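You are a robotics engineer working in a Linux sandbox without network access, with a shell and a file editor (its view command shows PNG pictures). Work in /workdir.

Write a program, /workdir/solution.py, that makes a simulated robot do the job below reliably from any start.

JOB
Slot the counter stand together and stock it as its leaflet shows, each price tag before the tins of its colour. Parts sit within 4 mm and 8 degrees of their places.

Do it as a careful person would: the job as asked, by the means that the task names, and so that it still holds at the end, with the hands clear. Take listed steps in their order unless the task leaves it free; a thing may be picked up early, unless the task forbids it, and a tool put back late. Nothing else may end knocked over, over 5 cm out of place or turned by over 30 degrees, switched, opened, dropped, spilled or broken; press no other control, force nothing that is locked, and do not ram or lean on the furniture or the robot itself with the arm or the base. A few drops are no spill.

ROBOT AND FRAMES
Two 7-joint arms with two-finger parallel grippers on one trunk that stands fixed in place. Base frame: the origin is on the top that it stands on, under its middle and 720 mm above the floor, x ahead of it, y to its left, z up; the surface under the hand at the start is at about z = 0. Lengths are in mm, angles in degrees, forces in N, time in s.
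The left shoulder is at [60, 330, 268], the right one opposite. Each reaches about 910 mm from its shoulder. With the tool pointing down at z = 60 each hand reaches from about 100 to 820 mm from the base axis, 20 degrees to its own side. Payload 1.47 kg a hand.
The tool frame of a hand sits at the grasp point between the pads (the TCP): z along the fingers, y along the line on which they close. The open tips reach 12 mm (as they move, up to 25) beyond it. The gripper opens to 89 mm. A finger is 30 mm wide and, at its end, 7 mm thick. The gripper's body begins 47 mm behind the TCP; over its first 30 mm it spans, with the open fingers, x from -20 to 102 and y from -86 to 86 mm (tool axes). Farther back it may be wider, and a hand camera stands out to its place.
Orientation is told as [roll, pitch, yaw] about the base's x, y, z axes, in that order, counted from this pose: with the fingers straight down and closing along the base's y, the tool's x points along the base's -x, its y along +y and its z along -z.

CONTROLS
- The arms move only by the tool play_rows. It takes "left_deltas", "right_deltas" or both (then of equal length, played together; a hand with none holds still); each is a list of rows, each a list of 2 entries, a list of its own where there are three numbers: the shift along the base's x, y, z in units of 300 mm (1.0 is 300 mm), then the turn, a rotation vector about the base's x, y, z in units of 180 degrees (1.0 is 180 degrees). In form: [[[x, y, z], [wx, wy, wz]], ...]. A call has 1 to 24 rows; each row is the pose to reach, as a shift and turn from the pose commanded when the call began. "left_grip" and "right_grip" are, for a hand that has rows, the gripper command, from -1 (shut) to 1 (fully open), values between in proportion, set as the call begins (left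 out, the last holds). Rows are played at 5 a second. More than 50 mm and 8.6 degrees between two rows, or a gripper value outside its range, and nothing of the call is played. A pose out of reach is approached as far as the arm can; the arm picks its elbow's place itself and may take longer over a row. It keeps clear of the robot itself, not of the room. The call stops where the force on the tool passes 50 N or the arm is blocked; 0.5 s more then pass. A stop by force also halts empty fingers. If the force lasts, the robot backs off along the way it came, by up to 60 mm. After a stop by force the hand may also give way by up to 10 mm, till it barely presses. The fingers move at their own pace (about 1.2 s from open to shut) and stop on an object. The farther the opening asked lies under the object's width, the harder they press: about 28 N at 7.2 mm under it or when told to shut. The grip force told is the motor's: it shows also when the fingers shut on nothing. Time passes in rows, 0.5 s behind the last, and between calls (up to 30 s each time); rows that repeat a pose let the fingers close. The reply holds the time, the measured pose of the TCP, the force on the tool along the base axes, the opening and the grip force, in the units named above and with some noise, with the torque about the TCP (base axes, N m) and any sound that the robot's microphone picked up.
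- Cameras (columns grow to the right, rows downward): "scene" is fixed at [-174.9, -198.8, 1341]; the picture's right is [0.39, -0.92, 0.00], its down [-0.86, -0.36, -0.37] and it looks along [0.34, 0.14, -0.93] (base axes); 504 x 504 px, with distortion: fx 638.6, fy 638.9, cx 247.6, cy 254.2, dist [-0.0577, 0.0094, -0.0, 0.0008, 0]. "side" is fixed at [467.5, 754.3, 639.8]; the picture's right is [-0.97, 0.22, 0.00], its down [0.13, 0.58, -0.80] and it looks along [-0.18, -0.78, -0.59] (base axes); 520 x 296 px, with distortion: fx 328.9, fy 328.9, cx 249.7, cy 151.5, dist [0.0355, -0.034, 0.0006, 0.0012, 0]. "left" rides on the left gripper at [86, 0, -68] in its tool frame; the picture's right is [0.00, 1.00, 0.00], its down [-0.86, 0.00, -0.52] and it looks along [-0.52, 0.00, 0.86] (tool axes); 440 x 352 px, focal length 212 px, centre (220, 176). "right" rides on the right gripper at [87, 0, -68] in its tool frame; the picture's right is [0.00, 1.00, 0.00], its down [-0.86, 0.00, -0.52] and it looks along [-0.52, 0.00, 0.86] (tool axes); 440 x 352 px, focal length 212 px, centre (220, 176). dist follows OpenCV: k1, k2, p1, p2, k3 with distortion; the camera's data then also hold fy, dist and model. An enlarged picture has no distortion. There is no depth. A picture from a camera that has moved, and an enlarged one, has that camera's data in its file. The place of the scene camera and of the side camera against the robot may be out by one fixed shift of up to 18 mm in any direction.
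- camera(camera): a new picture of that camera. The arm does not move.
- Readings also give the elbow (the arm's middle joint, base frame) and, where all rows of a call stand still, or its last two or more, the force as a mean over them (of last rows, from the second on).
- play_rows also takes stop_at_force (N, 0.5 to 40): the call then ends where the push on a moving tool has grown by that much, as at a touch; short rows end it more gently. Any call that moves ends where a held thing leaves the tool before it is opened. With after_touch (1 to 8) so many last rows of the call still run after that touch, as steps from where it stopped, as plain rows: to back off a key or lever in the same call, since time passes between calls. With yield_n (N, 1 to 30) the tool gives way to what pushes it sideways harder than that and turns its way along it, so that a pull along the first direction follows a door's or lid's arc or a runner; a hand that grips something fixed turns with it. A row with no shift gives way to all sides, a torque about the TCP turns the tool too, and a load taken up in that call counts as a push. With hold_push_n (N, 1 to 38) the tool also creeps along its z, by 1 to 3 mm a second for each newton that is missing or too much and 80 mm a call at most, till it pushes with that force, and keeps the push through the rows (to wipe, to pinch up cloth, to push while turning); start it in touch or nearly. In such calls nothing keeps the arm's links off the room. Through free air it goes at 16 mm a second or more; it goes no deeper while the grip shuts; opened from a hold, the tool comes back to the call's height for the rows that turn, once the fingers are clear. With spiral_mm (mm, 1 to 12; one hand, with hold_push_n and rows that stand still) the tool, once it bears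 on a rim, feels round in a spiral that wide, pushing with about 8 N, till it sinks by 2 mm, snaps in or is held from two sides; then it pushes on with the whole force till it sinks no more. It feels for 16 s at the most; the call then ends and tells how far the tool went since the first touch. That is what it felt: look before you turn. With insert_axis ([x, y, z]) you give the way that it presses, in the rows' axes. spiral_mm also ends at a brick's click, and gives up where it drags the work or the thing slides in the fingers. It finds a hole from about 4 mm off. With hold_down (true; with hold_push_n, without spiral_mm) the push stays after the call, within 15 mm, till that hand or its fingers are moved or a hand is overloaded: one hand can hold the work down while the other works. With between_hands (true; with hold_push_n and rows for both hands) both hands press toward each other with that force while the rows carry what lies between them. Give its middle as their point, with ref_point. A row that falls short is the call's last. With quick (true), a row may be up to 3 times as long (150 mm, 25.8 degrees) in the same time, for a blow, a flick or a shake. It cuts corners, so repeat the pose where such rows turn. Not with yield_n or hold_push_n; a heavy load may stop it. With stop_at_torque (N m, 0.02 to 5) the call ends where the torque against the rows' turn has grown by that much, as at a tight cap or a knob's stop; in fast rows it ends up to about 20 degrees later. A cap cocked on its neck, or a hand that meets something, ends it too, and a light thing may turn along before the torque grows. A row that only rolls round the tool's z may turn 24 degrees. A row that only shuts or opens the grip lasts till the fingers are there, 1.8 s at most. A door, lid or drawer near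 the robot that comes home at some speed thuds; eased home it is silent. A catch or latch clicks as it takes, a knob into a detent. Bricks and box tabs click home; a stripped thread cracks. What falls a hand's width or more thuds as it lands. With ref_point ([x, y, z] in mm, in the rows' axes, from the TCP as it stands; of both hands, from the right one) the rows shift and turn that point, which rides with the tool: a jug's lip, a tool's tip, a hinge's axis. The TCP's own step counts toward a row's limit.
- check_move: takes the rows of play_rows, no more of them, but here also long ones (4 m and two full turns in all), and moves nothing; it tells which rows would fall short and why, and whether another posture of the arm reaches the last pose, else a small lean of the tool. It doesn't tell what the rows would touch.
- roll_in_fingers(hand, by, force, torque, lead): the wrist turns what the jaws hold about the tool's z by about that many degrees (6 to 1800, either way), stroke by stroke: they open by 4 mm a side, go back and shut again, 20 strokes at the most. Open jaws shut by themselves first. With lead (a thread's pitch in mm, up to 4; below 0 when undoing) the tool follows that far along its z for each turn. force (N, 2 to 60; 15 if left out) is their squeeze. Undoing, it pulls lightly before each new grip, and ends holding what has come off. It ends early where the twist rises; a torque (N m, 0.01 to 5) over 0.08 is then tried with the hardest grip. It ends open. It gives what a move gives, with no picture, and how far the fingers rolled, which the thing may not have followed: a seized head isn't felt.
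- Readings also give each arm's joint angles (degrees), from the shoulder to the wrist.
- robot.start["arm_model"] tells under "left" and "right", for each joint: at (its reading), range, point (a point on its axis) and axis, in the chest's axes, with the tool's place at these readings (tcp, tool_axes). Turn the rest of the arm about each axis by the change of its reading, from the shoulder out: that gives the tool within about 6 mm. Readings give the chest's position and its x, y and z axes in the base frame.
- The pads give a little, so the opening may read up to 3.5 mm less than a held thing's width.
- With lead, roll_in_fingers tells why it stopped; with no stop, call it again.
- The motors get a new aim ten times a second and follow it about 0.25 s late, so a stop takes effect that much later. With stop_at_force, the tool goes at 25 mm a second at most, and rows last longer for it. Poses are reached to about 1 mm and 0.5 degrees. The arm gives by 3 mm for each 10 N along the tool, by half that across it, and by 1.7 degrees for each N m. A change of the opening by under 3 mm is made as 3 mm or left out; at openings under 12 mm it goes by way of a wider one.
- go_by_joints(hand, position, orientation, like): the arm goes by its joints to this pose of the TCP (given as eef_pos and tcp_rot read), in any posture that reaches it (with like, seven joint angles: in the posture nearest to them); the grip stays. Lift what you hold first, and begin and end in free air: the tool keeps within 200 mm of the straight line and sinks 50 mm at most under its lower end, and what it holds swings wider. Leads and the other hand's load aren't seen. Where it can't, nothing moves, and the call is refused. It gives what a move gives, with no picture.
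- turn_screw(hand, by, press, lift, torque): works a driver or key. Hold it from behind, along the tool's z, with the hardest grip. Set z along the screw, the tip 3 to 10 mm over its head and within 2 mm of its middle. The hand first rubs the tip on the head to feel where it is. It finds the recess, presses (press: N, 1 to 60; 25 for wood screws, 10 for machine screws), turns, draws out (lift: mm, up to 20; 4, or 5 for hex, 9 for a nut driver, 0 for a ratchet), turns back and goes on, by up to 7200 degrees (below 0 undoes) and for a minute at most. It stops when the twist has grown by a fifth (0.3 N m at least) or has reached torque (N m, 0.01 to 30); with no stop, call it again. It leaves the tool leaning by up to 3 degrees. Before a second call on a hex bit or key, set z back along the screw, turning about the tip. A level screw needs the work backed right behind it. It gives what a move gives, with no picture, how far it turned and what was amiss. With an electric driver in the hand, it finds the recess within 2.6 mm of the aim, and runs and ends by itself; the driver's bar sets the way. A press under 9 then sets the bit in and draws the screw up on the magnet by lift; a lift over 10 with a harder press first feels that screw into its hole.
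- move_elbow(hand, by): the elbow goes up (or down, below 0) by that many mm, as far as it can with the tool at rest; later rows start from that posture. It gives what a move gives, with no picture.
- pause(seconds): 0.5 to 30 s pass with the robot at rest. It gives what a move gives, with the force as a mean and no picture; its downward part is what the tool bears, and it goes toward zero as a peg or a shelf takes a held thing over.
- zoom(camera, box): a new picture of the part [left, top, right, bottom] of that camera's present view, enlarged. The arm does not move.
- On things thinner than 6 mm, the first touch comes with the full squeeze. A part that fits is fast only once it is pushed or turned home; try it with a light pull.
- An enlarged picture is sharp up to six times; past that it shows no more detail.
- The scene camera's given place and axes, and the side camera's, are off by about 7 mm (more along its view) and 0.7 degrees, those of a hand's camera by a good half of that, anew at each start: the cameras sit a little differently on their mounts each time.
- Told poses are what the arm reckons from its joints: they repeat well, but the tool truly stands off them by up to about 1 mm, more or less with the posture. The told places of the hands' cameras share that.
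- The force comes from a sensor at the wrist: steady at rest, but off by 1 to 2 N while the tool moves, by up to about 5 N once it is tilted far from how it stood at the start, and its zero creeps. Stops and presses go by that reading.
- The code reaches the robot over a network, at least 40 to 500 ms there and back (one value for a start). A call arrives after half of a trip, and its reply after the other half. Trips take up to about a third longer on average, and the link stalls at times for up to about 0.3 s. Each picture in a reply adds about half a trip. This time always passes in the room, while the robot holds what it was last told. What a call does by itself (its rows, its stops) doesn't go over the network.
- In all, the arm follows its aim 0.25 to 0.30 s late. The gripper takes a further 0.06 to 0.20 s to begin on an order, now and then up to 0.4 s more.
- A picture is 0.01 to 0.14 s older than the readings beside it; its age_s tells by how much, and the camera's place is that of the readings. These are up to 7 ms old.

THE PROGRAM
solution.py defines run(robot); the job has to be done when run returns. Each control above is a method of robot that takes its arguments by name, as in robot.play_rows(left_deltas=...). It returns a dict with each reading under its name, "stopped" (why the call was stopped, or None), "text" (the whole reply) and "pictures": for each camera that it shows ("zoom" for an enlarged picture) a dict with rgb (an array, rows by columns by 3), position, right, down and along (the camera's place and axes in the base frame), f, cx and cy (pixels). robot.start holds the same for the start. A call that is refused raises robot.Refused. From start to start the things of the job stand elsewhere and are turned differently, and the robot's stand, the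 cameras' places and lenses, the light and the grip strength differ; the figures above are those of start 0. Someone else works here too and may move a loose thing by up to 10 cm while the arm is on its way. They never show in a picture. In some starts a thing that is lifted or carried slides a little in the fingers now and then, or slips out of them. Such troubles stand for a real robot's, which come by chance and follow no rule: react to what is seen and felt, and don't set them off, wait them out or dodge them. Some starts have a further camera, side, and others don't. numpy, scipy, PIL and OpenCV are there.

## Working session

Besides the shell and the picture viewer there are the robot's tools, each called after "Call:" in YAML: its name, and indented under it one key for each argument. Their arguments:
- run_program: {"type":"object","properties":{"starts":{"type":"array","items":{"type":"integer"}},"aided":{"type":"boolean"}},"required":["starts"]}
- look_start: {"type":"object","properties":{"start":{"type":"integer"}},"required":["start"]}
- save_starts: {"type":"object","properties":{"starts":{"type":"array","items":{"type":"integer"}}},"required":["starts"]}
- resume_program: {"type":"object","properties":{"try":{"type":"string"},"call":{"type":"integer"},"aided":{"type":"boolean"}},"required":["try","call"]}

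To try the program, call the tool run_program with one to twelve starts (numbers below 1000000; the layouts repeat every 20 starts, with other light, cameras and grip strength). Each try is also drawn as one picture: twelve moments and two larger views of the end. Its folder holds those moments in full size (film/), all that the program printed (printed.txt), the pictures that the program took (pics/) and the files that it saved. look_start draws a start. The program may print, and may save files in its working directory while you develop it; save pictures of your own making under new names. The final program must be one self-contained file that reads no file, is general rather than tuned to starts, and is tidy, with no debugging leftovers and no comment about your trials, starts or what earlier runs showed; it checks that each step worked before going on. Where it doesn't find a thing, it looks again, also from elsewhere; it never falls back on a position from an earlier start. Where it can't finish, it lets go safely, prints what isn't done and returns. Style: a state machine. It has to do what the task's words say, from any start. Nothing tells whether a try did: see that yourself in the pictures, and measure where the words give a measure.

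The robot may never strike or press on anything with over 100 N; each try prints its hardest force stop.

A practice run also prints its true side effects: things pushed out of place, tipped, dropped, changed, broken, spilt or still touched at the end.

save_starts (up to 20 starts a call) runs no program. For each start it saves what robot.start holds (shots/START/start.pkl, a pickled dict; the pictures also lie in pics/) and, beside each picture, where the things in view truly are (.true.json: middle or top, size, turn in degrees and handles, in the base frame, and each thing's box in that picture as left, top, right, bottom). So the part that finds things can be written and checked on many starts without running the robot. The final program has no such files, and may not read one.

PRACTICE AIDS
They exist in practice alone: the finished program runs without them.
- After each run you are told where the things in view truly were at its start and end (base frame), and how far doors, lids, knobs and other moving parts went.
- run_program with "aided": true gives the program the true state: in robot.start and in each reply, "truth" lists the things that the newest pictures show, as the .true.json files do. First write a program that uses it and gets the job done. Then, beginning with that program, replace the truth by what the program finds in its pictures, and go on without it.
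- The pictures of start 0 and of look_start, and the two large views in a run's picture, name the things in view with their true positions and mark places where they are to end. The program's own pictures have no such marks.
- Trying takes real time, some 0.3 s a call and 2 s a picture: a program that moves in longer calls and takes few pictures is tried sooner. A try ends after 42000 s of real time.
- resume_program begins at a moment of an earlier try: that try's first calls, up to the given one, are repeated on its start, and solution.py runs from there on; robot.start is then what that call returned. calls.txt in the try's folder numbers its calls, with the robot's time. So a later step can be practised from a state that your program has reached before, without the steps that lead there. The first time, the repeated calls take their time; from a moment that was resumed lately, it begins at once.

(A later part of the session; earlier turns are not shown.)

```bash
cd /workdir && ls && wc -l src/* && ls runs | tail -30 && free -m && cat src/10_geometry.py src/20_models.py
```

```text
dev
my
pics
runs
shots
solution.py
src
start0
   225 src/10_geometry.py
   174 src/20_models.py
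   122 src/30_kinematics.py
   349 src/40_vision.py
   295 src/50_arm.py
   116 src/60_cell.py
    55 src/65_seats.py
   174 src/70_grips.py
   434 src/80_layout.py
   123 src/85_planner.py
   359 src/90_job.py
  2426 total
013_start20
013_start23
014_start0
014_start23
015_start23
015_start4
016_start23
017_start23
018_start23
019_start23
020_start23
021_start20
021_start23
022_start20
023_start20
024_start20
025_start20
026_start20
027_start23
028_start20
029_start23
030_start20
031_start41
031_start42
031_start45
031_start47
031_start48
031_start50
031_start51
031_start54
               total        used        free      shared  buff/cache   available
Mem:            3984         240        3840          13          57        3744
Swap:              0           0           0
"""Slot the counter stand together and stock it as its leaflet shows.

The program keeps a 3-D model of the table top, which it fits to the edges and
colours in its pictures, and plans every grip and arm move against that model.
A state machine (class Job, at the end) takes the parts in the leaflet's order.
Lengths are in mm, angles in degrees, forces in N; poses are 4 x 4 matrices.
"""
import itertools
from contextlib import suppress
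from dataclasses import dataclass, replace
from enum import Enum
from functools import cached_property, lru_cache

import cv2
import numpy as np
from scipy.optimize import least_squares
from scipy.sparse.csgraph import dijkstra
from scipy.spatial import ConvexHull
from scipy.spatial.transform import Rotation

# ---------------------------------------------------------------- geometry

X, Y, Z = np.eye(3)
CHANCE = np.random.default_rng(0)


def pose_of(shift=(0, 0, 0), turn=(0, 0, 0)):
    """Pose(s) from shift(s) and rotation vector(s)."""
    shift, turn = np.broadcast_arrays(np.asarray(shift, float), np.asarray(turn, float))
    pose = np.zeros(shift.shape[:-1] + (4, 4))
    axes = Rotation.from_rotvec(turn.reshape(-1, 3).copy(), degrees=True).as_matrix()
    pose[..., :3, :3] = axes.reshape(shift.shape[:-1] + (3, 3))
    pose[..., :3, 3] = shift
    pose[..., 3, 3] = 1
    return pose


def yaws(*values):
    return pose_of(turn=np.outer(np.concatenate(values), Z))


def frame(origin, y_axis, z_axis):
    """Pose with the given z axis, and its y axis as near as can be to the given one."""
    z_axis = unit(z_axis)
    x_axis = unit(np.cross(y_axis, z_axis))
    pose = np.eye(4)
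    pose[:3] = np.column_stack([x_axis, np.cross(z_axis, x_axis), z_axis, origin])
    return pose


def turn_of(pose):
    return Rotation.from_matrix(pose[..., :3, :3]).as_rotvec(degrees=True)


def heading(pose):
    return np.degrees(np.arctan2(pose[1, 0], pose[0, 0]))


def moved(pose, shift):
    """The pose shifted along the base's axes."""
    return pose_of(shift) @ pose


def apart(first, second):
    """Distance and angle between two poses."""
    step = inv(first) @ second
    return norm(step[..., :3, 3]), norm(turn_of(step))


def apply(pose, points):
    """Points carried by one pose, or by each of many."""
    return np.asarray(points) @ np.swapaxes(pose[..., :3, :3], -1, -2) + (
        pose[:3, 3] if pose.ndim == 2 else pose[..., None, :3, 3])


def inv(pose):
    return np.linalg.inv(pose)


def norm(vectors):
    return np.linalg.norm(vectors, axis=-1)


def unit(vectors):
    return np.asarray(vectors) / np.maximum(norm(vectors), 1e-9)[..., None]


def angle(first, second):
    return np.degrees(np.arccos(np.clip(np.sum(unit(first) * unit(second), -1), -1, 1)))


def grid(*values):
    """All combinations of the values, one to a row."""
    return np.stack(np.meshgrid(*values, indexing="ij"), -1).reshape(-1, len(values)).astype(float)


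def span(reach, step):
    """Values from -reach to reach, with 0 among them."""
    count = int(np.ceil(reach / step))
    return np.linspace(-reach, reach, 2 * count + 1)


class Solid:
    """A convex piece of a shape, given by its corners."""

    def __init__(self, corners):
        self.corners = np.asarray(corners, float)
        self.planes = np.unique(ConvexHull(self.corners).equations.round(5) + 0.0, axis=0)

    def heights(self, points):
        return points @ self.planes[:, :3].T + self.planes[:, 3]

    def distance(self, points):
        over = self.heights(points)
        return norm(np.maximum(over, 0)) + np.minimum(over.max(-1), 0)

    def lines(self):
        on = np.abs(self.heights(self.corners)) < 0.02
        return [self.corners[[i, j]] for i, j in itertools.combinations(range(len(on)), 2)
                if (on[i] & on[j]).sum() >= 2]

    def hides(self, eye, points, grown):
        """Whether the solid, grown by so much, lies between the eye and each point."""
        start, end = self.heights(eye) - grown, self.heights(points) - grown
        with np.errstate(divide="ignore", invalid="ignore"):
            crossing = start / (start - end)
        enter = np.where(start > 0, crossing, 0).max(-1)
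        leave = np.where(end > 0, crossing, 1).min(-1)
        return (enter < leave) & ~((start > 0) & (end > 0)).any(-1)

    def skin(self, step):
        """Points spread over the faces."""
        points = []
        for plane, height in zip(self.planes, self.heights(self.corners).T):
            ring = self.corners[np.abs(height) < 0.02]
            side = ring[1:][np.argmin(norm(ring[1:] - ring[0]))] - ring[0]
            face = frame(ring[0], side, plane[:3])
            flat = apply(inv(face), ring)
            low, size = flat.min(0), np.ptp(flat, axis=0)
            counts = np.maximum(np.round(size / step), 1)
            spots = apply(face, low + size * (grid(*map(np.arange, counts)) + 0.5) / counts)
            points.append(spots[self.heights(spots).max(-1) < 0.05])
        return np.vstack(points)


class Drum(Solid):
    """An upright cylinder."""

    def __init__(self, radius, low, high, x=0, y=0):
        super().__init__(np.vstack([circle(x, y, z, radius, 20)[:-1] for z in (low, high)]))
        self.middle, self.half = np.array([x, y, (low + high) / 2]), [radius, (high - low) / 2]

    def distance(self, points):
        points = points - self.middle
        over = np.stack([norm(points[..., :2]), np.abs(points[..., 2])], -1) - self.half
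        return norm(np.maximum(over, 0)) + np.minimum(over.max(-1), 0)


def box(xs, ys, zs):
    return Solid(grid(xs, ys, zs))


def slab(outline, ys):
    """A convex outline in x and z, drawn out along y."""
    return Solid([(x, y, z) for x, z in outline for y in ys])


def circle(x, y, z, radius, count=36):
    turns = np.linspace(0, 2 * np.pi, count + 1)
    return np.column_stack([x + radius * np.cos(turns), y + radius * np.sin(turns), turns * 0 + z])


def dotted(lines, step):
    """Points along polylines, and the lines' directions there."""
    points, ways = [np.zeros((0, 3))], [np.zeros((0, 3))]
    for line in lines:
        line = np.asarray(line, float)
        for start, end in zip(line[:-1], line[1:]):
            count = int(norm(end - start) / step + 0.6)
            points.append(start + np.outer((np.arange(count) + 0.5) / max(count, 1), end - start))
            ways.append(np.tile(unit(end - start), (count, 1)))
    return np.vstack(points), np.vstack(ways)


class Shape:
    """Solids (for sight lines and clearance) and the edges that show in a picture."""

    def __init__(self, solids, lines=(), step=4.0):
        self.solids, self.step = solids, step
        self.dots, self.ways = dotted(lines, step)
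        self.corners = np.vstack([solid.corners for solid in solids])
        self.low, self.high = self.corners.min(0), self.corners.max(0)

    def edges(self, eye):
        return self.dots, self.ways

    @cached_property
    def skin(self):
        return np.vstack([solid.skin(2.5 * self.step) for solid in self.solids])

    @cached_property
    def feelers(self):
        """Points that stand for the shape when its clearance is reckoned."""
        lines = [line for solid in self.solids for line in solid.lines()]
        return np.vstack([self.corners, dotted(lines, 2 * self.step)[0], self.skin])

    def distance(self, points, within):
        """Distance of each point from the shape; only a lower bound beyond `within`."""
        distance = np.maximum(self.low - points, points - self.high).max(-1)
        near = distance < within
        if near.any():
            distance[near] = np.min([solid.distance(points[near]) for solid in self.solids], 0)
        return distance

    def hides(self, eye, points, grown):
        hidden = np.zeros(len(points), bool)
        rays = unit(points - eye)
        miss = norm(np.cross((self.low + self.high) / 2 - eye, rays))
        near = miss < norm(self.high - self.low) / 2 + grown + 1
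        if near.any():
            hidden[near] = np.any([solid.hides(eye, points[near], grown)
                                   for solid in self.solids], 0)
        return hidden


# --------------------------------------------------------- shapes of things
# Loose parts have their origin in their middle, the other things under it.
# x runs along a thing, y from its front to its back, z upward.

FLAVOURS = ("strawberry", "pandan", "vanilla")
PLATE_TOP, STEP_TOP, GROOVE_TOP, RING_HEIGHT = 12.0, 45.0, 26.0, 8.0
GROOVE_X, RING_X, RING_Y = 105.0, 62.0, 33.0
TIN_RADIUS, TIN_HEIGHT, TIN_BAND = 22.5, 95.0, 3.9  # its bottom and a band round that are bare metal
TAG_HALF, TAG_BRIDGE = np.array([22.0, 5.0, 13.5]), 5.0
RACK_TOP, RACK_PITCH, TRAY_TOP, RAIL_Y, RAIL_TOP = 8.0, 44.0, 4.0, -75.0, 34.0
SLOT_HALF, MOUTH_HALF, MOUTH_DEPTH = 2.9, 4.9, 3.5
SIDE_SLOTS = {"front": (-66, -23.5), "middle": (0, 3.5), "header": (66, 29)}  # x, z of the floor
SHEET = pose_of(2 * Z, 60 * X)
PLAN_VIEW, PLAN_SCALE = SHEET @ pose_of((100, 47, 0)), 0.392  # the leaflet's picture "from above"
CROSS_BOARDS = {"front": (40, 18), "middle": (47, 22), "header": (155, 38)}  # height, slot depth


def drawn_out(outline, half):
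    """The edges of an outline in x and z that is drawn out along y."""
    closed = outline + outline[:1]
    return ([[(x, y, z) for x, z in closed] for y in (-half, half)]
            + [[(x, -half, z), (x, half, z)] for x, z in outline])


def slot(x, floor, rim):
    """The outline of a slot with a chamfered mouth; rim(x) is the board's edge."""
    inward = MOUTH_DEPTH * np.sign(floor - rim(x))
    left, right = ([(x + side * MOUTH_HALF, rim(x + side * MOUTH_HALF)),
                    (x + side * SLOT_HALF, rim(x + side * SLOT_HALF) + inward),
                    (x + side * SLOT_HALF, floor)] for side in (-1, 1))
    return left + right[::-1]


def side_rim(x):
    return 23 + 0.425 * x


def side_board():
    outline = [(80, side_rim(80)), (80, -57), (-80, -57), (-80, side_rim(-80))]
    slots = [point for x, floor in SIDE_SLOTS.values() for point in slot(x, floor, side_rim)]
    return Shape([slab(outline, (-2.5, 2.5))], drawn_out(outline + slots, 2.5), step=3)


def cross_board(height, depth):
    half = height / 2
    outline = [(125, -half), (125, half), (-125, half), (-125, -half)]
    slots = [point for x in (-GROOVE_X, GROOVE_X) for point in slot(x, depth - half, lambda _: -half)]
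    return Shape([slab(outline, (-2.5, 2.5))], drawn_out(outline + slots, 2.5), step=3)


def tag_shape():
    length, width, height = TAG_HALF
    outline = [(width, height), (-width, height)] + slot(0, height - TAG_BRIDGE, lambda _: -height)
    lines = [np.array(line)[:, [1, 0, 2]] for line in drawn_out(outline, length)]
    solids = [box((-length, length), (-width, width), (height - TAG_BRIDGE, height))]
    solids += [box((-length, length), (side * SLOT_HALF, side * width), (-height, height))
               for side in (-1, 1)]
    return Shape(solids, lines, step=1.6)


class TinShape(Shape):
    def __init__(self):
        half = TIN_HEIGHT / 2
        super().__init__([Drum(TIN_RADIUS, -half, half)],
                         [circle(0, 0, z, TIN_RADIUS, 48) for z in (-half, TIN_BAND - half, half)], step=3)
        self.skin = self.skin[self.skin[:, 2] > TIN_BAND - half]

    def edges(self, eye):
        """Its rims, and the two lines where its wall turns away from the eye."""
        spread = np.arccos(min(TIN_RADIUS / max(norm(eye[:2]), 1e-6), 1))
        turns = np.arctan2(eye[1], eye[0]) + np.array([-spread, spread] if spread > 0.3 else [])
        dots, ways = dotted([[(TIN_RADIUS * np.cos(turn), TIN_RADIUS * np.sin(turn), z)
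                              for z in (self.low[2], self.high[2])] for turn in turns], 4)
        return np.vstack([self.dots, dots]), np.vstack([self.ways, ways])


def foot_shape():
    blocks = [box((-124.8, 124.8), (-87.8, 87.8), (0.7, PLATE_TOP - 0.7)),
              box((-91.8, 91.8), (6.7, 60.6), (PLATE_TOP, STEP_TOP))]
    for x in (-GROOVE_X, GROOVE_X):
        for side in (-1, 1):
            blocks += [box((x + side * 4.9, x + side * 6.9), (-80.8, 80.8), (PLATE_TOP, GROOVE_TOP)),
                       box((x - 6.9, x + 6.9), (side * 82.8, side * 85.8), (PLATE_TOP, GROOVE_TOP))]
    lines = [line for block in blocks for line in block.lines()]
    rings = []
    for x in (-RING_X, 0, RING_X):
        for y, floor in ((-RING_Y, PLATE_TOP), (RING_Y, STEP_TOP)):
            rings.append(Drum(26.7, floor, floor + RING_HEIGHT, x, y))
            lines += [circle(x, y, floor + RING_HEIGHT, 26.7), circle(x, y, floor + RING_HEIGHT, 25.3),
                      circle(x, y, floor, 26.7)]
    return Shape(blocks + rings, lines)


def rack_shape():
    plate = box((-128, 128), (-105, 105), (0, RACK_TOP))
    holders = [box((-60, 60), (row * RACK_PITCH - 7, row * RACK_PITCH + 7), (RACK_TOP, 26))
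               for row in range(-2, 3)]
    return Shape([plate] + holders, plate.lines(), step=5)


def tray_shape():
    rail = box((-114, 114), (RAIL_Y - 2.5, RAIL_Y + 2.5), (TRAY_TOP, RAIL_TOP))
    solids, lines = [box((-119, 119), (-99, 99), (0, TRAY_TOP)), rail], rail.lines()
    for side in (-1, 1):
        solids += [box((side * 115, side * 120), (-100, 100), (2, 10)),
                   box((-120, 120), (side * 95, side * 100), (2, 10))]
        for z in (2, 9):
            lines += [[(side * 120, -85, z), (side * 120, 85, z)],
                      [(-105, side * 100, z), (105, side * 100, z)]]
    return Shape(solids, lines, step=5)


def leaflet_shape():
    """A sloping sheet with ruled panels, from the middle of its lower edge."""
    lines = [apply(SHEET, [(-210, y, 0), (210, y, 0)]) for y in (94, 182, 270, 304)]
    lines += [apply(SHEET, [(x, 94, 0), (x, 270, 0)]) for x in (-200, -100, 0, 100, 200)]
    lines += [apply(PLAN_VIEW, PLAN_SCALE * grid((-125, 125), (-88, 88), [0])[[0, 1, 3, 2, 0]])]
    corners = np.vstack([apply(SHEET, grid((-210, 210), (0, 304), [0])), grid((-210, 210), [193], [0])])
    return Shape([Solid(corners)], lines, step=6)


FOOT, RACK, TRAY = foot_shape(), rack_shape(), tray_shape()
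SIDE, TAG, TIN = side_board(), tag_shape(), TinShape()
CROSS = {name: cross_board(*size) for name, size in CROSS_BOARDS.items()}
LEAFLET, FOOT_BOX = leaflet_shape(), grid(*zip(FOOT.low, FOOT.high))
# Two stacked crates, from under their corner that is nearest to the stand, with the lower one's edges.
CRATES = Shape([box((-8, 600), (-8, 400), (0, 500))],
               [[(80, 42, 0), (330, 42, 0)], [(52, 70, 0), (52, 300, 0)],
                [(30, 0, 236), (300, 0, 236)], [(0, 30, 236), (0, 300, 236)]], step=20)
CARTON = Shape([box((425, 800), (-380, 0), (0, 460))])  # it stands beside the crates, in their frame
POLE = Shape([box((-95, 72), (-26, 26), (0, 145)), Drum(48, 0, 60),
              slab([(-65, 145), (-5, 145), (-115, 700), (-175, 700)], (-22, 22))])
HEAD = Shape([box((-200, 90), (-90, 90), (700, 1000))])
# Where low things and tall things may stand, as long as they haven't been seen.
LOW_ZONE = Shape([box((90, 900), (-900, 900), (0, 170))])
TALL_ZONE = Shape([box((390, 900), (-900, 900), (0, 280)), box((380, 900), (-900, -120), (0, 490)),
                   box((40, 900), (-900, -600), (0, 450))])


class Body:
    """A thing in the model; once built into the stand, it goes with its `base`, the foot."""

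    def __init__(self, name, shape, colour=None, pose=None):
        self.name, self.shape, self.colour = name, shape, colour
        self.base, self.own_pose = None, pose

    @property
    def pose(self):
        return self.own_pose if self.base is None else self.base.pose @ self.own_pose

    @pose.setter
    def pose(self, pose):
        self.own_pose = pose if self.base is None else inv(self.base.pose) @ pose

    def rest_on(self, base):
        pose, self.base = self.pose, base
        self.pose = pose

    @property
    def place(self):
        return self.pose[:3, 3]

    @property
    def corners(self):
        return apply(self.pose, self.shape.corners)

    def distance(self, points, within=60):
        return self.shape.distance(apply(inv(self.pose), points), within)

    def hides(self, eye, points, grown):
        back = inv(self.pose)
        return self.shape.hides(apply(back, eye), apply(back, points), grown)
```

```bash
cd /workdir && cat src/40_vision.py
```

```text
# ------------------------------------------------------------------ vision

# Under white light: log(red / green) and log(blue / green), the share of both that is
# left in glare, and the greatest brightness against the table's.
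COLOURS = {"strawberry": (0.95, -0.17, 0.3, 2), "pandan": (-1.2, -0.03, 0.17, 2), "vanilla": (0.12, -0.38, 0.6, 2),
           "red": (1.4, -0.2, 0.3, 1), "brown": (0.45, -0.25, 0.6, 0.6), "orange": (0.62, -1.0, 0.65, 2),
           "cream": (0.12, -0.34, 0.65, 2), "wood": (0.27, -0.6, 0.65, 1.2), "grey": (0, 0, 0.65, 0.55),
           "blue": (-0.2, 1.1, 0.5, 1), "paper": (0.02, -0.1, 0.65, 2)}
ANY_WAY = np.ones(6)
ANY_TURN = pose_of(turn=Rotation.random(600, 0).as_rotvec(degrees=True))


def told_pose(picture):
    return frame(picture["position"], picture["down"], picture["along"])


class Camera:
    """A camera; `pose` is how it truly sits against its told place."""

    def __init__(self, name, picture):
        self.name, self.pose, self.cast = name, np.eye(4), np.zeros(2)
        self.whole = View(Station(self, told_pose(picture)), picture)
        self.balance(self.whole)

    def balance(self, view):
        """Learn the colour cast from the bright, pale parts of a wide view."""
        pale = (view.brightness > 0.6) & (norm(view.chroma) < 0.4)
        if pale.any():
            self.cast = np.median(view.chroma[pale], axis=0)


class Station:
    """Where a camera stood for one or more views, and what parts of the robot were in the way."""

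    def __init__(self, camera, pose, screens=()):
        self.camera, self.pose, self.screens = camera, pose, list(screens)


class View:
    """A picture, and how things in the model show in it."""

    def __init__(self, station, picture):
        self.station, self.camera = station, station.camera
        self.focal, self.centre = picture["f"], np.array([picture["cx"], picture["cy"]]) - 0.5
        self.rgb = cv2.GaussianBlur(np.asarray(picture["rgb"], np.float32), (0, 0), 0.7)
        self.size = np.array(self.rgb.shape[1::-1])
        self.maps, self.edge_maps = {}, {}

    @property
    def eye(self):
        return self.station.pose @ self.camera.pose

    def pixels(self, points):
        local = apply(inv(self.eye), points.reshape(-1, 3)).reshape(points.shape)
        return self.centre + local[..., :2] * (self.focal / np.maximum(local[..., 2:], 1))

    def rays(self, pixels):
        """Directions through the pixels, in the camera's axes."""
        return np.column_stack([(pixels - self.centre) / self.focal, np.ones(len(pixels))])

    def pixel_size(self, points):
        return np.maximum(apply(inv(self.eye), points)[..., 2], 20) / self.focal

    def read(self, image, points):
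        """The image's values where the points show; zero outside it."""
        back = inv(self.eye)
        across, down, depth = back[:3, :3] @ points.reshape(-1, 3).T + back[:3, 3:]
        scale = self.focal / np.maximum(depth, 1)
        column, row = across * scale + self.centre[0] + 0.5, down * scale + self.centre[1] + 0.5
        inside = np.flatnonzero((column > 0) & (column < self.size[0]) & (row > 0) & (row < self.size[1]))
        values = np.zeros(depth.shape + image.shape[2:], np.float32)
        values[inside] = image[row[inside].astype(int), column[inside].astype(int)]
        return values.reshape(points.shape[:-1] + image.shape[2:])

    def sees(self, points, bodies, own=None):
        pixels = self.pixels(points)
        seen = ((pixels > 3) & (pixels < self.size - 4)).all(-1)
        for body in [*bodies, *self.station.screens]:
            if seen.any():
                seen[seen] = ~body.hides(self.eye[:3, 3], points[seen], -0.3 if body is own else 1.2)
        return seen

    # colours

    @cached_property
    def chroma(self):
        logs = np.log(self.rgb + 6)
        return logs[..., ::2] - logs[..., 1:2]

    @cached_property
    def brightness(self):
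        return self.rgb.max(-1) / max(np.percentile(self.rgb[::4, ::4].max(-1), 90), 1)

    def likeness(self, colour):
        """For each pixel, from 0 to 1, how well it has that colour, in light or in shade."""
        if colour not in self.maps:
            *tint, palest, brightest = COLOURS[colour]
            chroma = self.chroma - self.camera.cast
            depth = np.clip(chroma @ tint / max(np.dot(tint, tint), 1e-6), palest, 2.2)
            off = norm(chroma - depth[..., None] * tint) / (0.07 + 0.17 * depth * max(norm(tint), 0.3))
            self.maps[colour] = np.float32((self.brightness < brightest) / (1 + off**4))
        return self.maps[colour]

    def beside(self, colour):
        """For each pixel, how much an edge there speaks for a thing of that colour."""
        if ("beside", colour) not in self.maps:
            near = cv2.dilate(cv2.blur(self.likeness(colour), (3, 3)), np.ones((7, 7)))
            self.maps["beside", colour] = np.minimum(0.3 + near, 1)
        return self.maps["beside", colour]

    # edges

    @cached_property
    def slopes(self):
        """The squared colour gradient, with its direction as a doubled angle, against the grain."""
        across, down = cv2.Sobel(self.rgb, -1, 1, 0) / 8, cv2.Sobel(self.rgb, -1, 0, 1) / 8
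        slopes = np.dstack([(across**2 - down**2).sum(-1), 2 * (across * down).sum(-1)])
        return slopes / np.float32(np.clip(8 * np.percentile(norm(slopes[::3, ::3]), 35), 0.8, 12))

    @cached_property
    def crests(self):
        power = norm(self.slopes)
        return self.slopes * ((power / (cv2.dilate(power, np.ones((3, 3))) + 1e-6)) ** 3 / (power + 2))[..., None]

    def edge_map(self, colour, blur):
        """Thin edges by that colour, with their directions, spread over about `blur` pixels."""
        blur = 1.5 ** max(round(np.log(blur) / np.log(1.5)), 0)
        if (colour, blur) not in self.edge_maps:
            self.edge_maps = {key: edges for key, edges in self.edge_maps.items() if key[0] == colour}
            spread = cv2.GaussianBlur(self.crests * self.beside(colour)[..., None], (0, 0), blur) * np.float32(1.8 * blur)
            self.edge_maps[colour, blur] = np.float16(spread / np.maximum(norm(spread), 1)[..., None])
        return self.edge_maps[colour, blur]

    def outline(self, body, bodies):
        """The body's edge points in sight, their directions (camera axes) and normals in the picture."""
        into_view = inv(self.eye) @ body.pose
        dots, ways = body.shape.edges(inv(into_view)[:3, 3])
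        ways = ways @ into_view[:3, :3].T
        planes = np.cross(unit(apply(into_view, dots)), ways)
        kept = (norm(planes) > 0.2) & self.sees(apply(body.pose, dots), bodies, body)
        return dots[kept], ways[kept], unit(planes[kept, :2])

    def match(self, body, bodies, reach):
        """Edge points of the body, the sight plane of the picture's edge by each, and where there is one."""
        dots, ways, normals = self.outline(body, bodies)
        if not len(dots):
            return dots, ways, np.zeros(0, bool)
        points = apply(body.pose, dots)
        pixels, reach = self.pixels(points), np.clip(reach / self.pixel_size(points), 1.5, 40)[:, None]
        steps = span(np.ceil(reach.max()) + 1, 1)
        spots = np.float32(pixels[:, None] + steps[:, None] * normals[:, None])
        slopes = cv2.remap(self.slopes, spots, None, cv2.INTER_CUBIC)
        strength = np.sqrt(np.maximum(2 * (slopes * doubled(normals)[:, None]).sum(-1) - norm(slopes), 0))
        before, at, after = strength[:, :-2], strength[:, 1:-1], strength[:, 2:]
        offsets = steps[1:-1] + 0.5 * (after - before) / np.maximum(2 * at - before - after, 1e-6)
        merit = ((at >= before) & (at > after) & (at > 1) & (np.abs(offsets) < reach)) * at / (at + 2)
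        merit *= cv2.remap(self.beside(body.colour), spots[:, 1:-1], None, cv2.INTER_LINEAR)
        merit /= 1 + 2 * (offsets / reach) ** 2
        offset = np.take_along_axis(offsets, merit.argmax(-1)[:, None], -1)
        return dots, unit(np.cross(self.rays(pixels + offset * normals), ways)), merit.max(-1) > 0


def doubled(normals):
    return np.stack([normals[..., 0] ** 2 - normals[..., 1] ** 2, 2 * normals[..., 0] * normals[..., 1]], -1)


def thinned(count, most):
    """Indices of at most so many of `count` items, evenly spread."""
    return np.linspace(0, count - 1, min(count, most)).astype(int)


def best_of(results):
    """The (merit, pose) with the highest merit."""
    return max(results, key=lambda result: result[0])


def leverage(pose, points, normals):
    """How far a shift or turn of the pose, in its own axes, moves the points along the normals."""
    moments = np.radians(np.cross(points - pose[:3, 3], normals))
    return np.hstack([normals @ pose[:3, :3], moments @ pose[:3, :3]])


def fit(views, shown, bodies, play, reaches=(2.5, 1.5, 1, 0.7)):
    """Move things until the edges of the `shown` bodies lie on those in the views.

    `play` gives, for each body, view or camera that may move, how far it may well
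    be off in each of its own six directions. Returns the same for what doubt is left.
    """
    things = list(play)
    starts, scale = [thing.pose for thing in things], np.concatenate([play[thing] for thing in things])
    state = np.zeros(len(scale))
    for reach in reaches:
        matches = [(view, body, *view.match(body, bodies, reach)) for view in views for body in shown]
        for _ in range(4):
            stiffness, pull = np.eye(len(state)), -state
            for view, body, dots, planes, found in matches:
                points, normals = apply(body.pose, dots[found]), planes[found] @ view.eye[:3, :3].T
                misses, grain = ((points - view.eye[:3, 3]) * normals).sum(-1), view.pixel_size(points)
                rows = np.zeros((len(points), len(things), 6))
                for index, thing in enumerate(things):
                    if thing in (body, body.base):
                        rows[:, index] = leverage(thing.pose, points, normals)
                    elif thing in (view.station, view.camera):
                        rows[:, index] = -leverage(view.eye, points, normals)
                rows = rows.reshape(len(points), len(state)) * scale
                weights = (1 + (misses / np.maximum(0.6 * reach, grain)) ** 2) ** -2 / (0.5 + 2 * grain**2)
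                stiffness, pull = stiffness + rows.T * weights @ rows, pull - rows.T @ (weights * misses)
            state = state + np.linalg.solve(stiffness, pull)
            for thing, start, step in zip(things, starts, (state * scale).reshape(-1, 6)):
                thing.pose = start @ pose_of(step[:3], step[3:])
    return dict(zip(things, (np.sqrt(np.diag(inv(stiffness))) * scale).reshape(-1, 6)))


def evidence(views, body, bodies, poses, blur):
    """How well the edges, and how well the colour, bear out each of the poses near the body's own."""
    total, weight = np.zeros((2, len(poses))), 0.1
    for view in views:
        dots, _, normals = view.outline(body, bodies)
        skin = body.shape.skin[view.sees(apply(body.pose, body.shape.skin), bodies, body)]
        if len(dots) and len(skin):
            some, share = thinned(len(dots), 200), min(4 * len(dots) / len(body.shape.dots), 1)
            edges = view.edge_map(body.colour, blur / view.pixel_size(body.place))
            edges = view.read(edges, apply(poses, dots[some]))
            colour = view.read(view.likeness(body.colour), apply(poses, skin[thinned(len(skin), 80)]))
            total += share * np.array([(edges * doubled(normals[some])).sum(-1).mean(-1), colour.mean(-1)])
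            weight += share
    return total / weight


def merit_of(views, body, bodies):
    """From 0 to 1, how plainly the views show the body where the model has it."""
    return np.sqrt(max(evidence(views, body, bodies, body.pose[None], 0.6).prod(), 0))


def upside_down(views, tin, bodies):
    """Whether the model has the tin's coloured lid where the views show its bare bottom."""
    votes = 0
    for view, end in itertools.product(views, (-1, 1)):
        points = apply(tin.pose, circle(0, 0, end * TIN_HEIGHT / 2, TIN_RADIUS / 2))
        if angle(view.eye[:3, 3] - points[0], end * tin.pose[:3, 2]) < 75:
            votes += end * (view.read(view.likeness(tin.colour), points[view.sees(points, bodies, tin)]) - 0.2).sum()
    return votes < -2


def share_in_sight(views, body, bodies):
    return sum(len(view.outline(body, bodies)[0]) for view in views) / len(body.shape.dots)


def scan(views, body, bodies, poses, blur):
    """Put the body in the one of the poses that best suits the views."""
    body.pose = poses[evidence(views, body, bodies, poses, blur).mean(0).argmax()]


def climb(views, body, bodies, play, rounds=6):
    """Move the body, within about its play, to where it best suits the views; returns its merit there."""
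    chance, size = np.random.default_rng(0), norm(body.shape.high - body.shape.low) / 2
    start, state = body.pose, np.zeros(6)
    for turn in range(rounds):
        states = state + chance.normal(size=(300, 6)) * np.linspace(0, 1, 300)[:, None] ** 0.6 * 0.62**turn
        poses = start @ pose_of(*np.split(states * play, 2, axis=1))
        blur = max(0.3 * 0.62**turn * max(*play[:3], size * np.radians(max(play[3:]))), 0.5)
        best = (evidence(views, body, bodies, poses, blur).mean(0) - 0.002 * (states**2) @ (play > 0)).argmax()
        body.pose, state = poses[best], states[best]
    fit(views, [body], bodies, {body: play / 2}, (2, 1))
    return merit_of(views, body, bodies)


def open_pixels(view, body, bodies, height):
    """1 for each pixel where the body could show at that height, and not be taken for a like one."""
    others = [other for other in bodies if other is not body]
    alike = [other for other in others if other.colour and (other.shape is not RACK or body.shape in (TIN, TAG))
             and norm(np.subtract(COLOURS[other.colour], COLOURS[body.colour])[:2]) < 0.5
             and (other.colour == "grey") == (body.colour == "grey")]
    columns, rows = (np.arange(1.5, size, 4) for size in view.size)
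    eye, rays = view.eye[:3, 3], view.rays(grid(rows, columns)[:, ::-1]) @ view.eye[:3, :3].T
    rays *= (height - eye[2]) / np.minimum(rays[:, 2:], -0.1)
    free = view.sees(eye + rays, others)
    for other in alike:
        free &= ~other.hides(eye, eye + 2 * rays, 2)
    return cv2.resize(np.float32(free).reshape(len(rows), -1), tuple(view.size), interpolation=cv2.INTER_NEAREST)


def search(views, body, bodies, places, turns, play, tries=4):
    """Put the body where it best suits the views, from among the places and turns; returns its merit."""
    shape, chance, others = body.shape, np.random.default_rng(0), [other for other in bodies if other is not body]
    marks, some = shape.skin[thinned(len(shape.skin), 40)], thinned(len(shape.dots), 90)
    masks = [open_pixels(view, body, bodies, places[:, 2].mean() + 2) for view in views]
    maps = [np.dstack([mask * view.likeness(body.colour), mask]) for view, mask in zip(views, masks)]

    def coloured(points):
        hits, counts = sum(view.read(image, points).mean(-2) for view, image in zip(views, maps)).T
        return hits / (counts + 0.5)

    def buried(poses):
        points = apply(poses, marks)
        return (np.min([points[..., 2], *(other.distance(points, 0) for other in others)], 0) < -5).mean(-1)

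    def rated(poses):
        dots, ends = apply(poses, shape.dots[some]), apply(poses, shape.dots[some] + shape.ways[some])
        hits = counts = 0
        for view, mask in zip(views, masks):
            edges = view.edge_map(body.colour, 0.35 * max(play[:3]) / view.pixel_size(dots[0, 0])) * mask[..., None]
            hits -= (view.read(edges, dots) * doubled(unit(view.pixels(ends) - view.pixels(dots)))).sum(-1).mean(-1)
            counts += view.read(mask, dots).mean(-1)
        return coloured(apply(poses, marks)) + 1.5 * hits / (counts + 0.5) - 3 * buried(poses)

    cloud = chance.permutation(apply(turns, marks).reshape(-1, 3))[:32]
    places = places[np.argsort(-coloured(places[:, None] + 0.8 * cloud))[:max(16000 // len(turns), 100)]]
    poses = (pose_of(places)[:, None] @ turns).reshape(-1, 4, 4)
    poses = poses[np.argsort(-coloured(apply(poses, marks)))[:5000]]
    scores, results = rated(poses), []
    for turn, count in enumerate((300, 200, 150, 100, 60, 40, 30, 20) if turns is ANY_TURN else ()):
        steps = chance.normal(size=(count, 3000 // count, 6)) * play * 0.85**turn
        steps[:, 0] = 0
        poses = poses[np.argsort(-scores)[:count], None] @ pose_of(steps[..., :3], steps[..., 3:])
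        scores = rated(poses.reshape(-1, 4, 4)).reshape(count, -1)
        poses, scores = poses[range(count), scores.argmax(-1)], scores.max(-1)
    spots = apply(poses, marks)
    for last in [False] * tries + [True]:
        body.pose = best_of(results)[1] if last else poses[scores.argmax()]
        scores[norm(spots - spots[scores.argmax()]).mean(-1) < 2 * max(play[:3])] = -1
        merit = climb(views, body, [*others, body], play) - 2 * buried(body.pose)
        taken = any(other.colour == body.colour and other.distance(body.place[None])[0] < 3 for other in others)
        results.append((0 if taken else merit, body.pose))
    merit, body.pose = best_of(results)
    return merit


def read_plan_view(views, leaflet, bodies, poses):
    """Put the leaflet where its picture from above shows best; returns the flavours' order and a score."""
    def spots(xs, ys):
        return apply(poses @ PLAN_VIEW, PLAN_SCALE * grid(xs, ys, [0]))

    discs, dark = spots((-RING_X, 0, RING_X), (-RING_Y, RING_Y)), spots((-93, -31, 31, 93), (-78, -48, 18, 48, 80))
    tints, darkness, weight = 0, 0, 0.3
    for view in views:
        seen = view.read(open_pixels(view, leaflet, bodies, 45), discs).min(-1)
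        likeness = np.dstack([cv2.blur(view.likeness(flavour), (3, 3)) for flavour in FLAVOURS])
        tints = tints + seen[:, None, None] * view.read(likeness, discs)
        darkness = darkness + seen * (view.read(view.brightness, dark) < 0.5).mean(-1)
        weight = weight + seen
    columns = (tints / weight[:, None, None]).reshape(-1, 3, 2, 3).min(2)
    orders = list(itertools.permutations(range(3)))
    scores = np.array([(columns[:, range(3), order].prod(-1) * darkness / weight) ** 0.25 for order in orders])
    order, best = np.unravel_index(scores.argmax(), scores.shape)
    leaflet.pose = poses[best]
    return [FLAVOURS[index] for index in orders[order]], scores.max()
```

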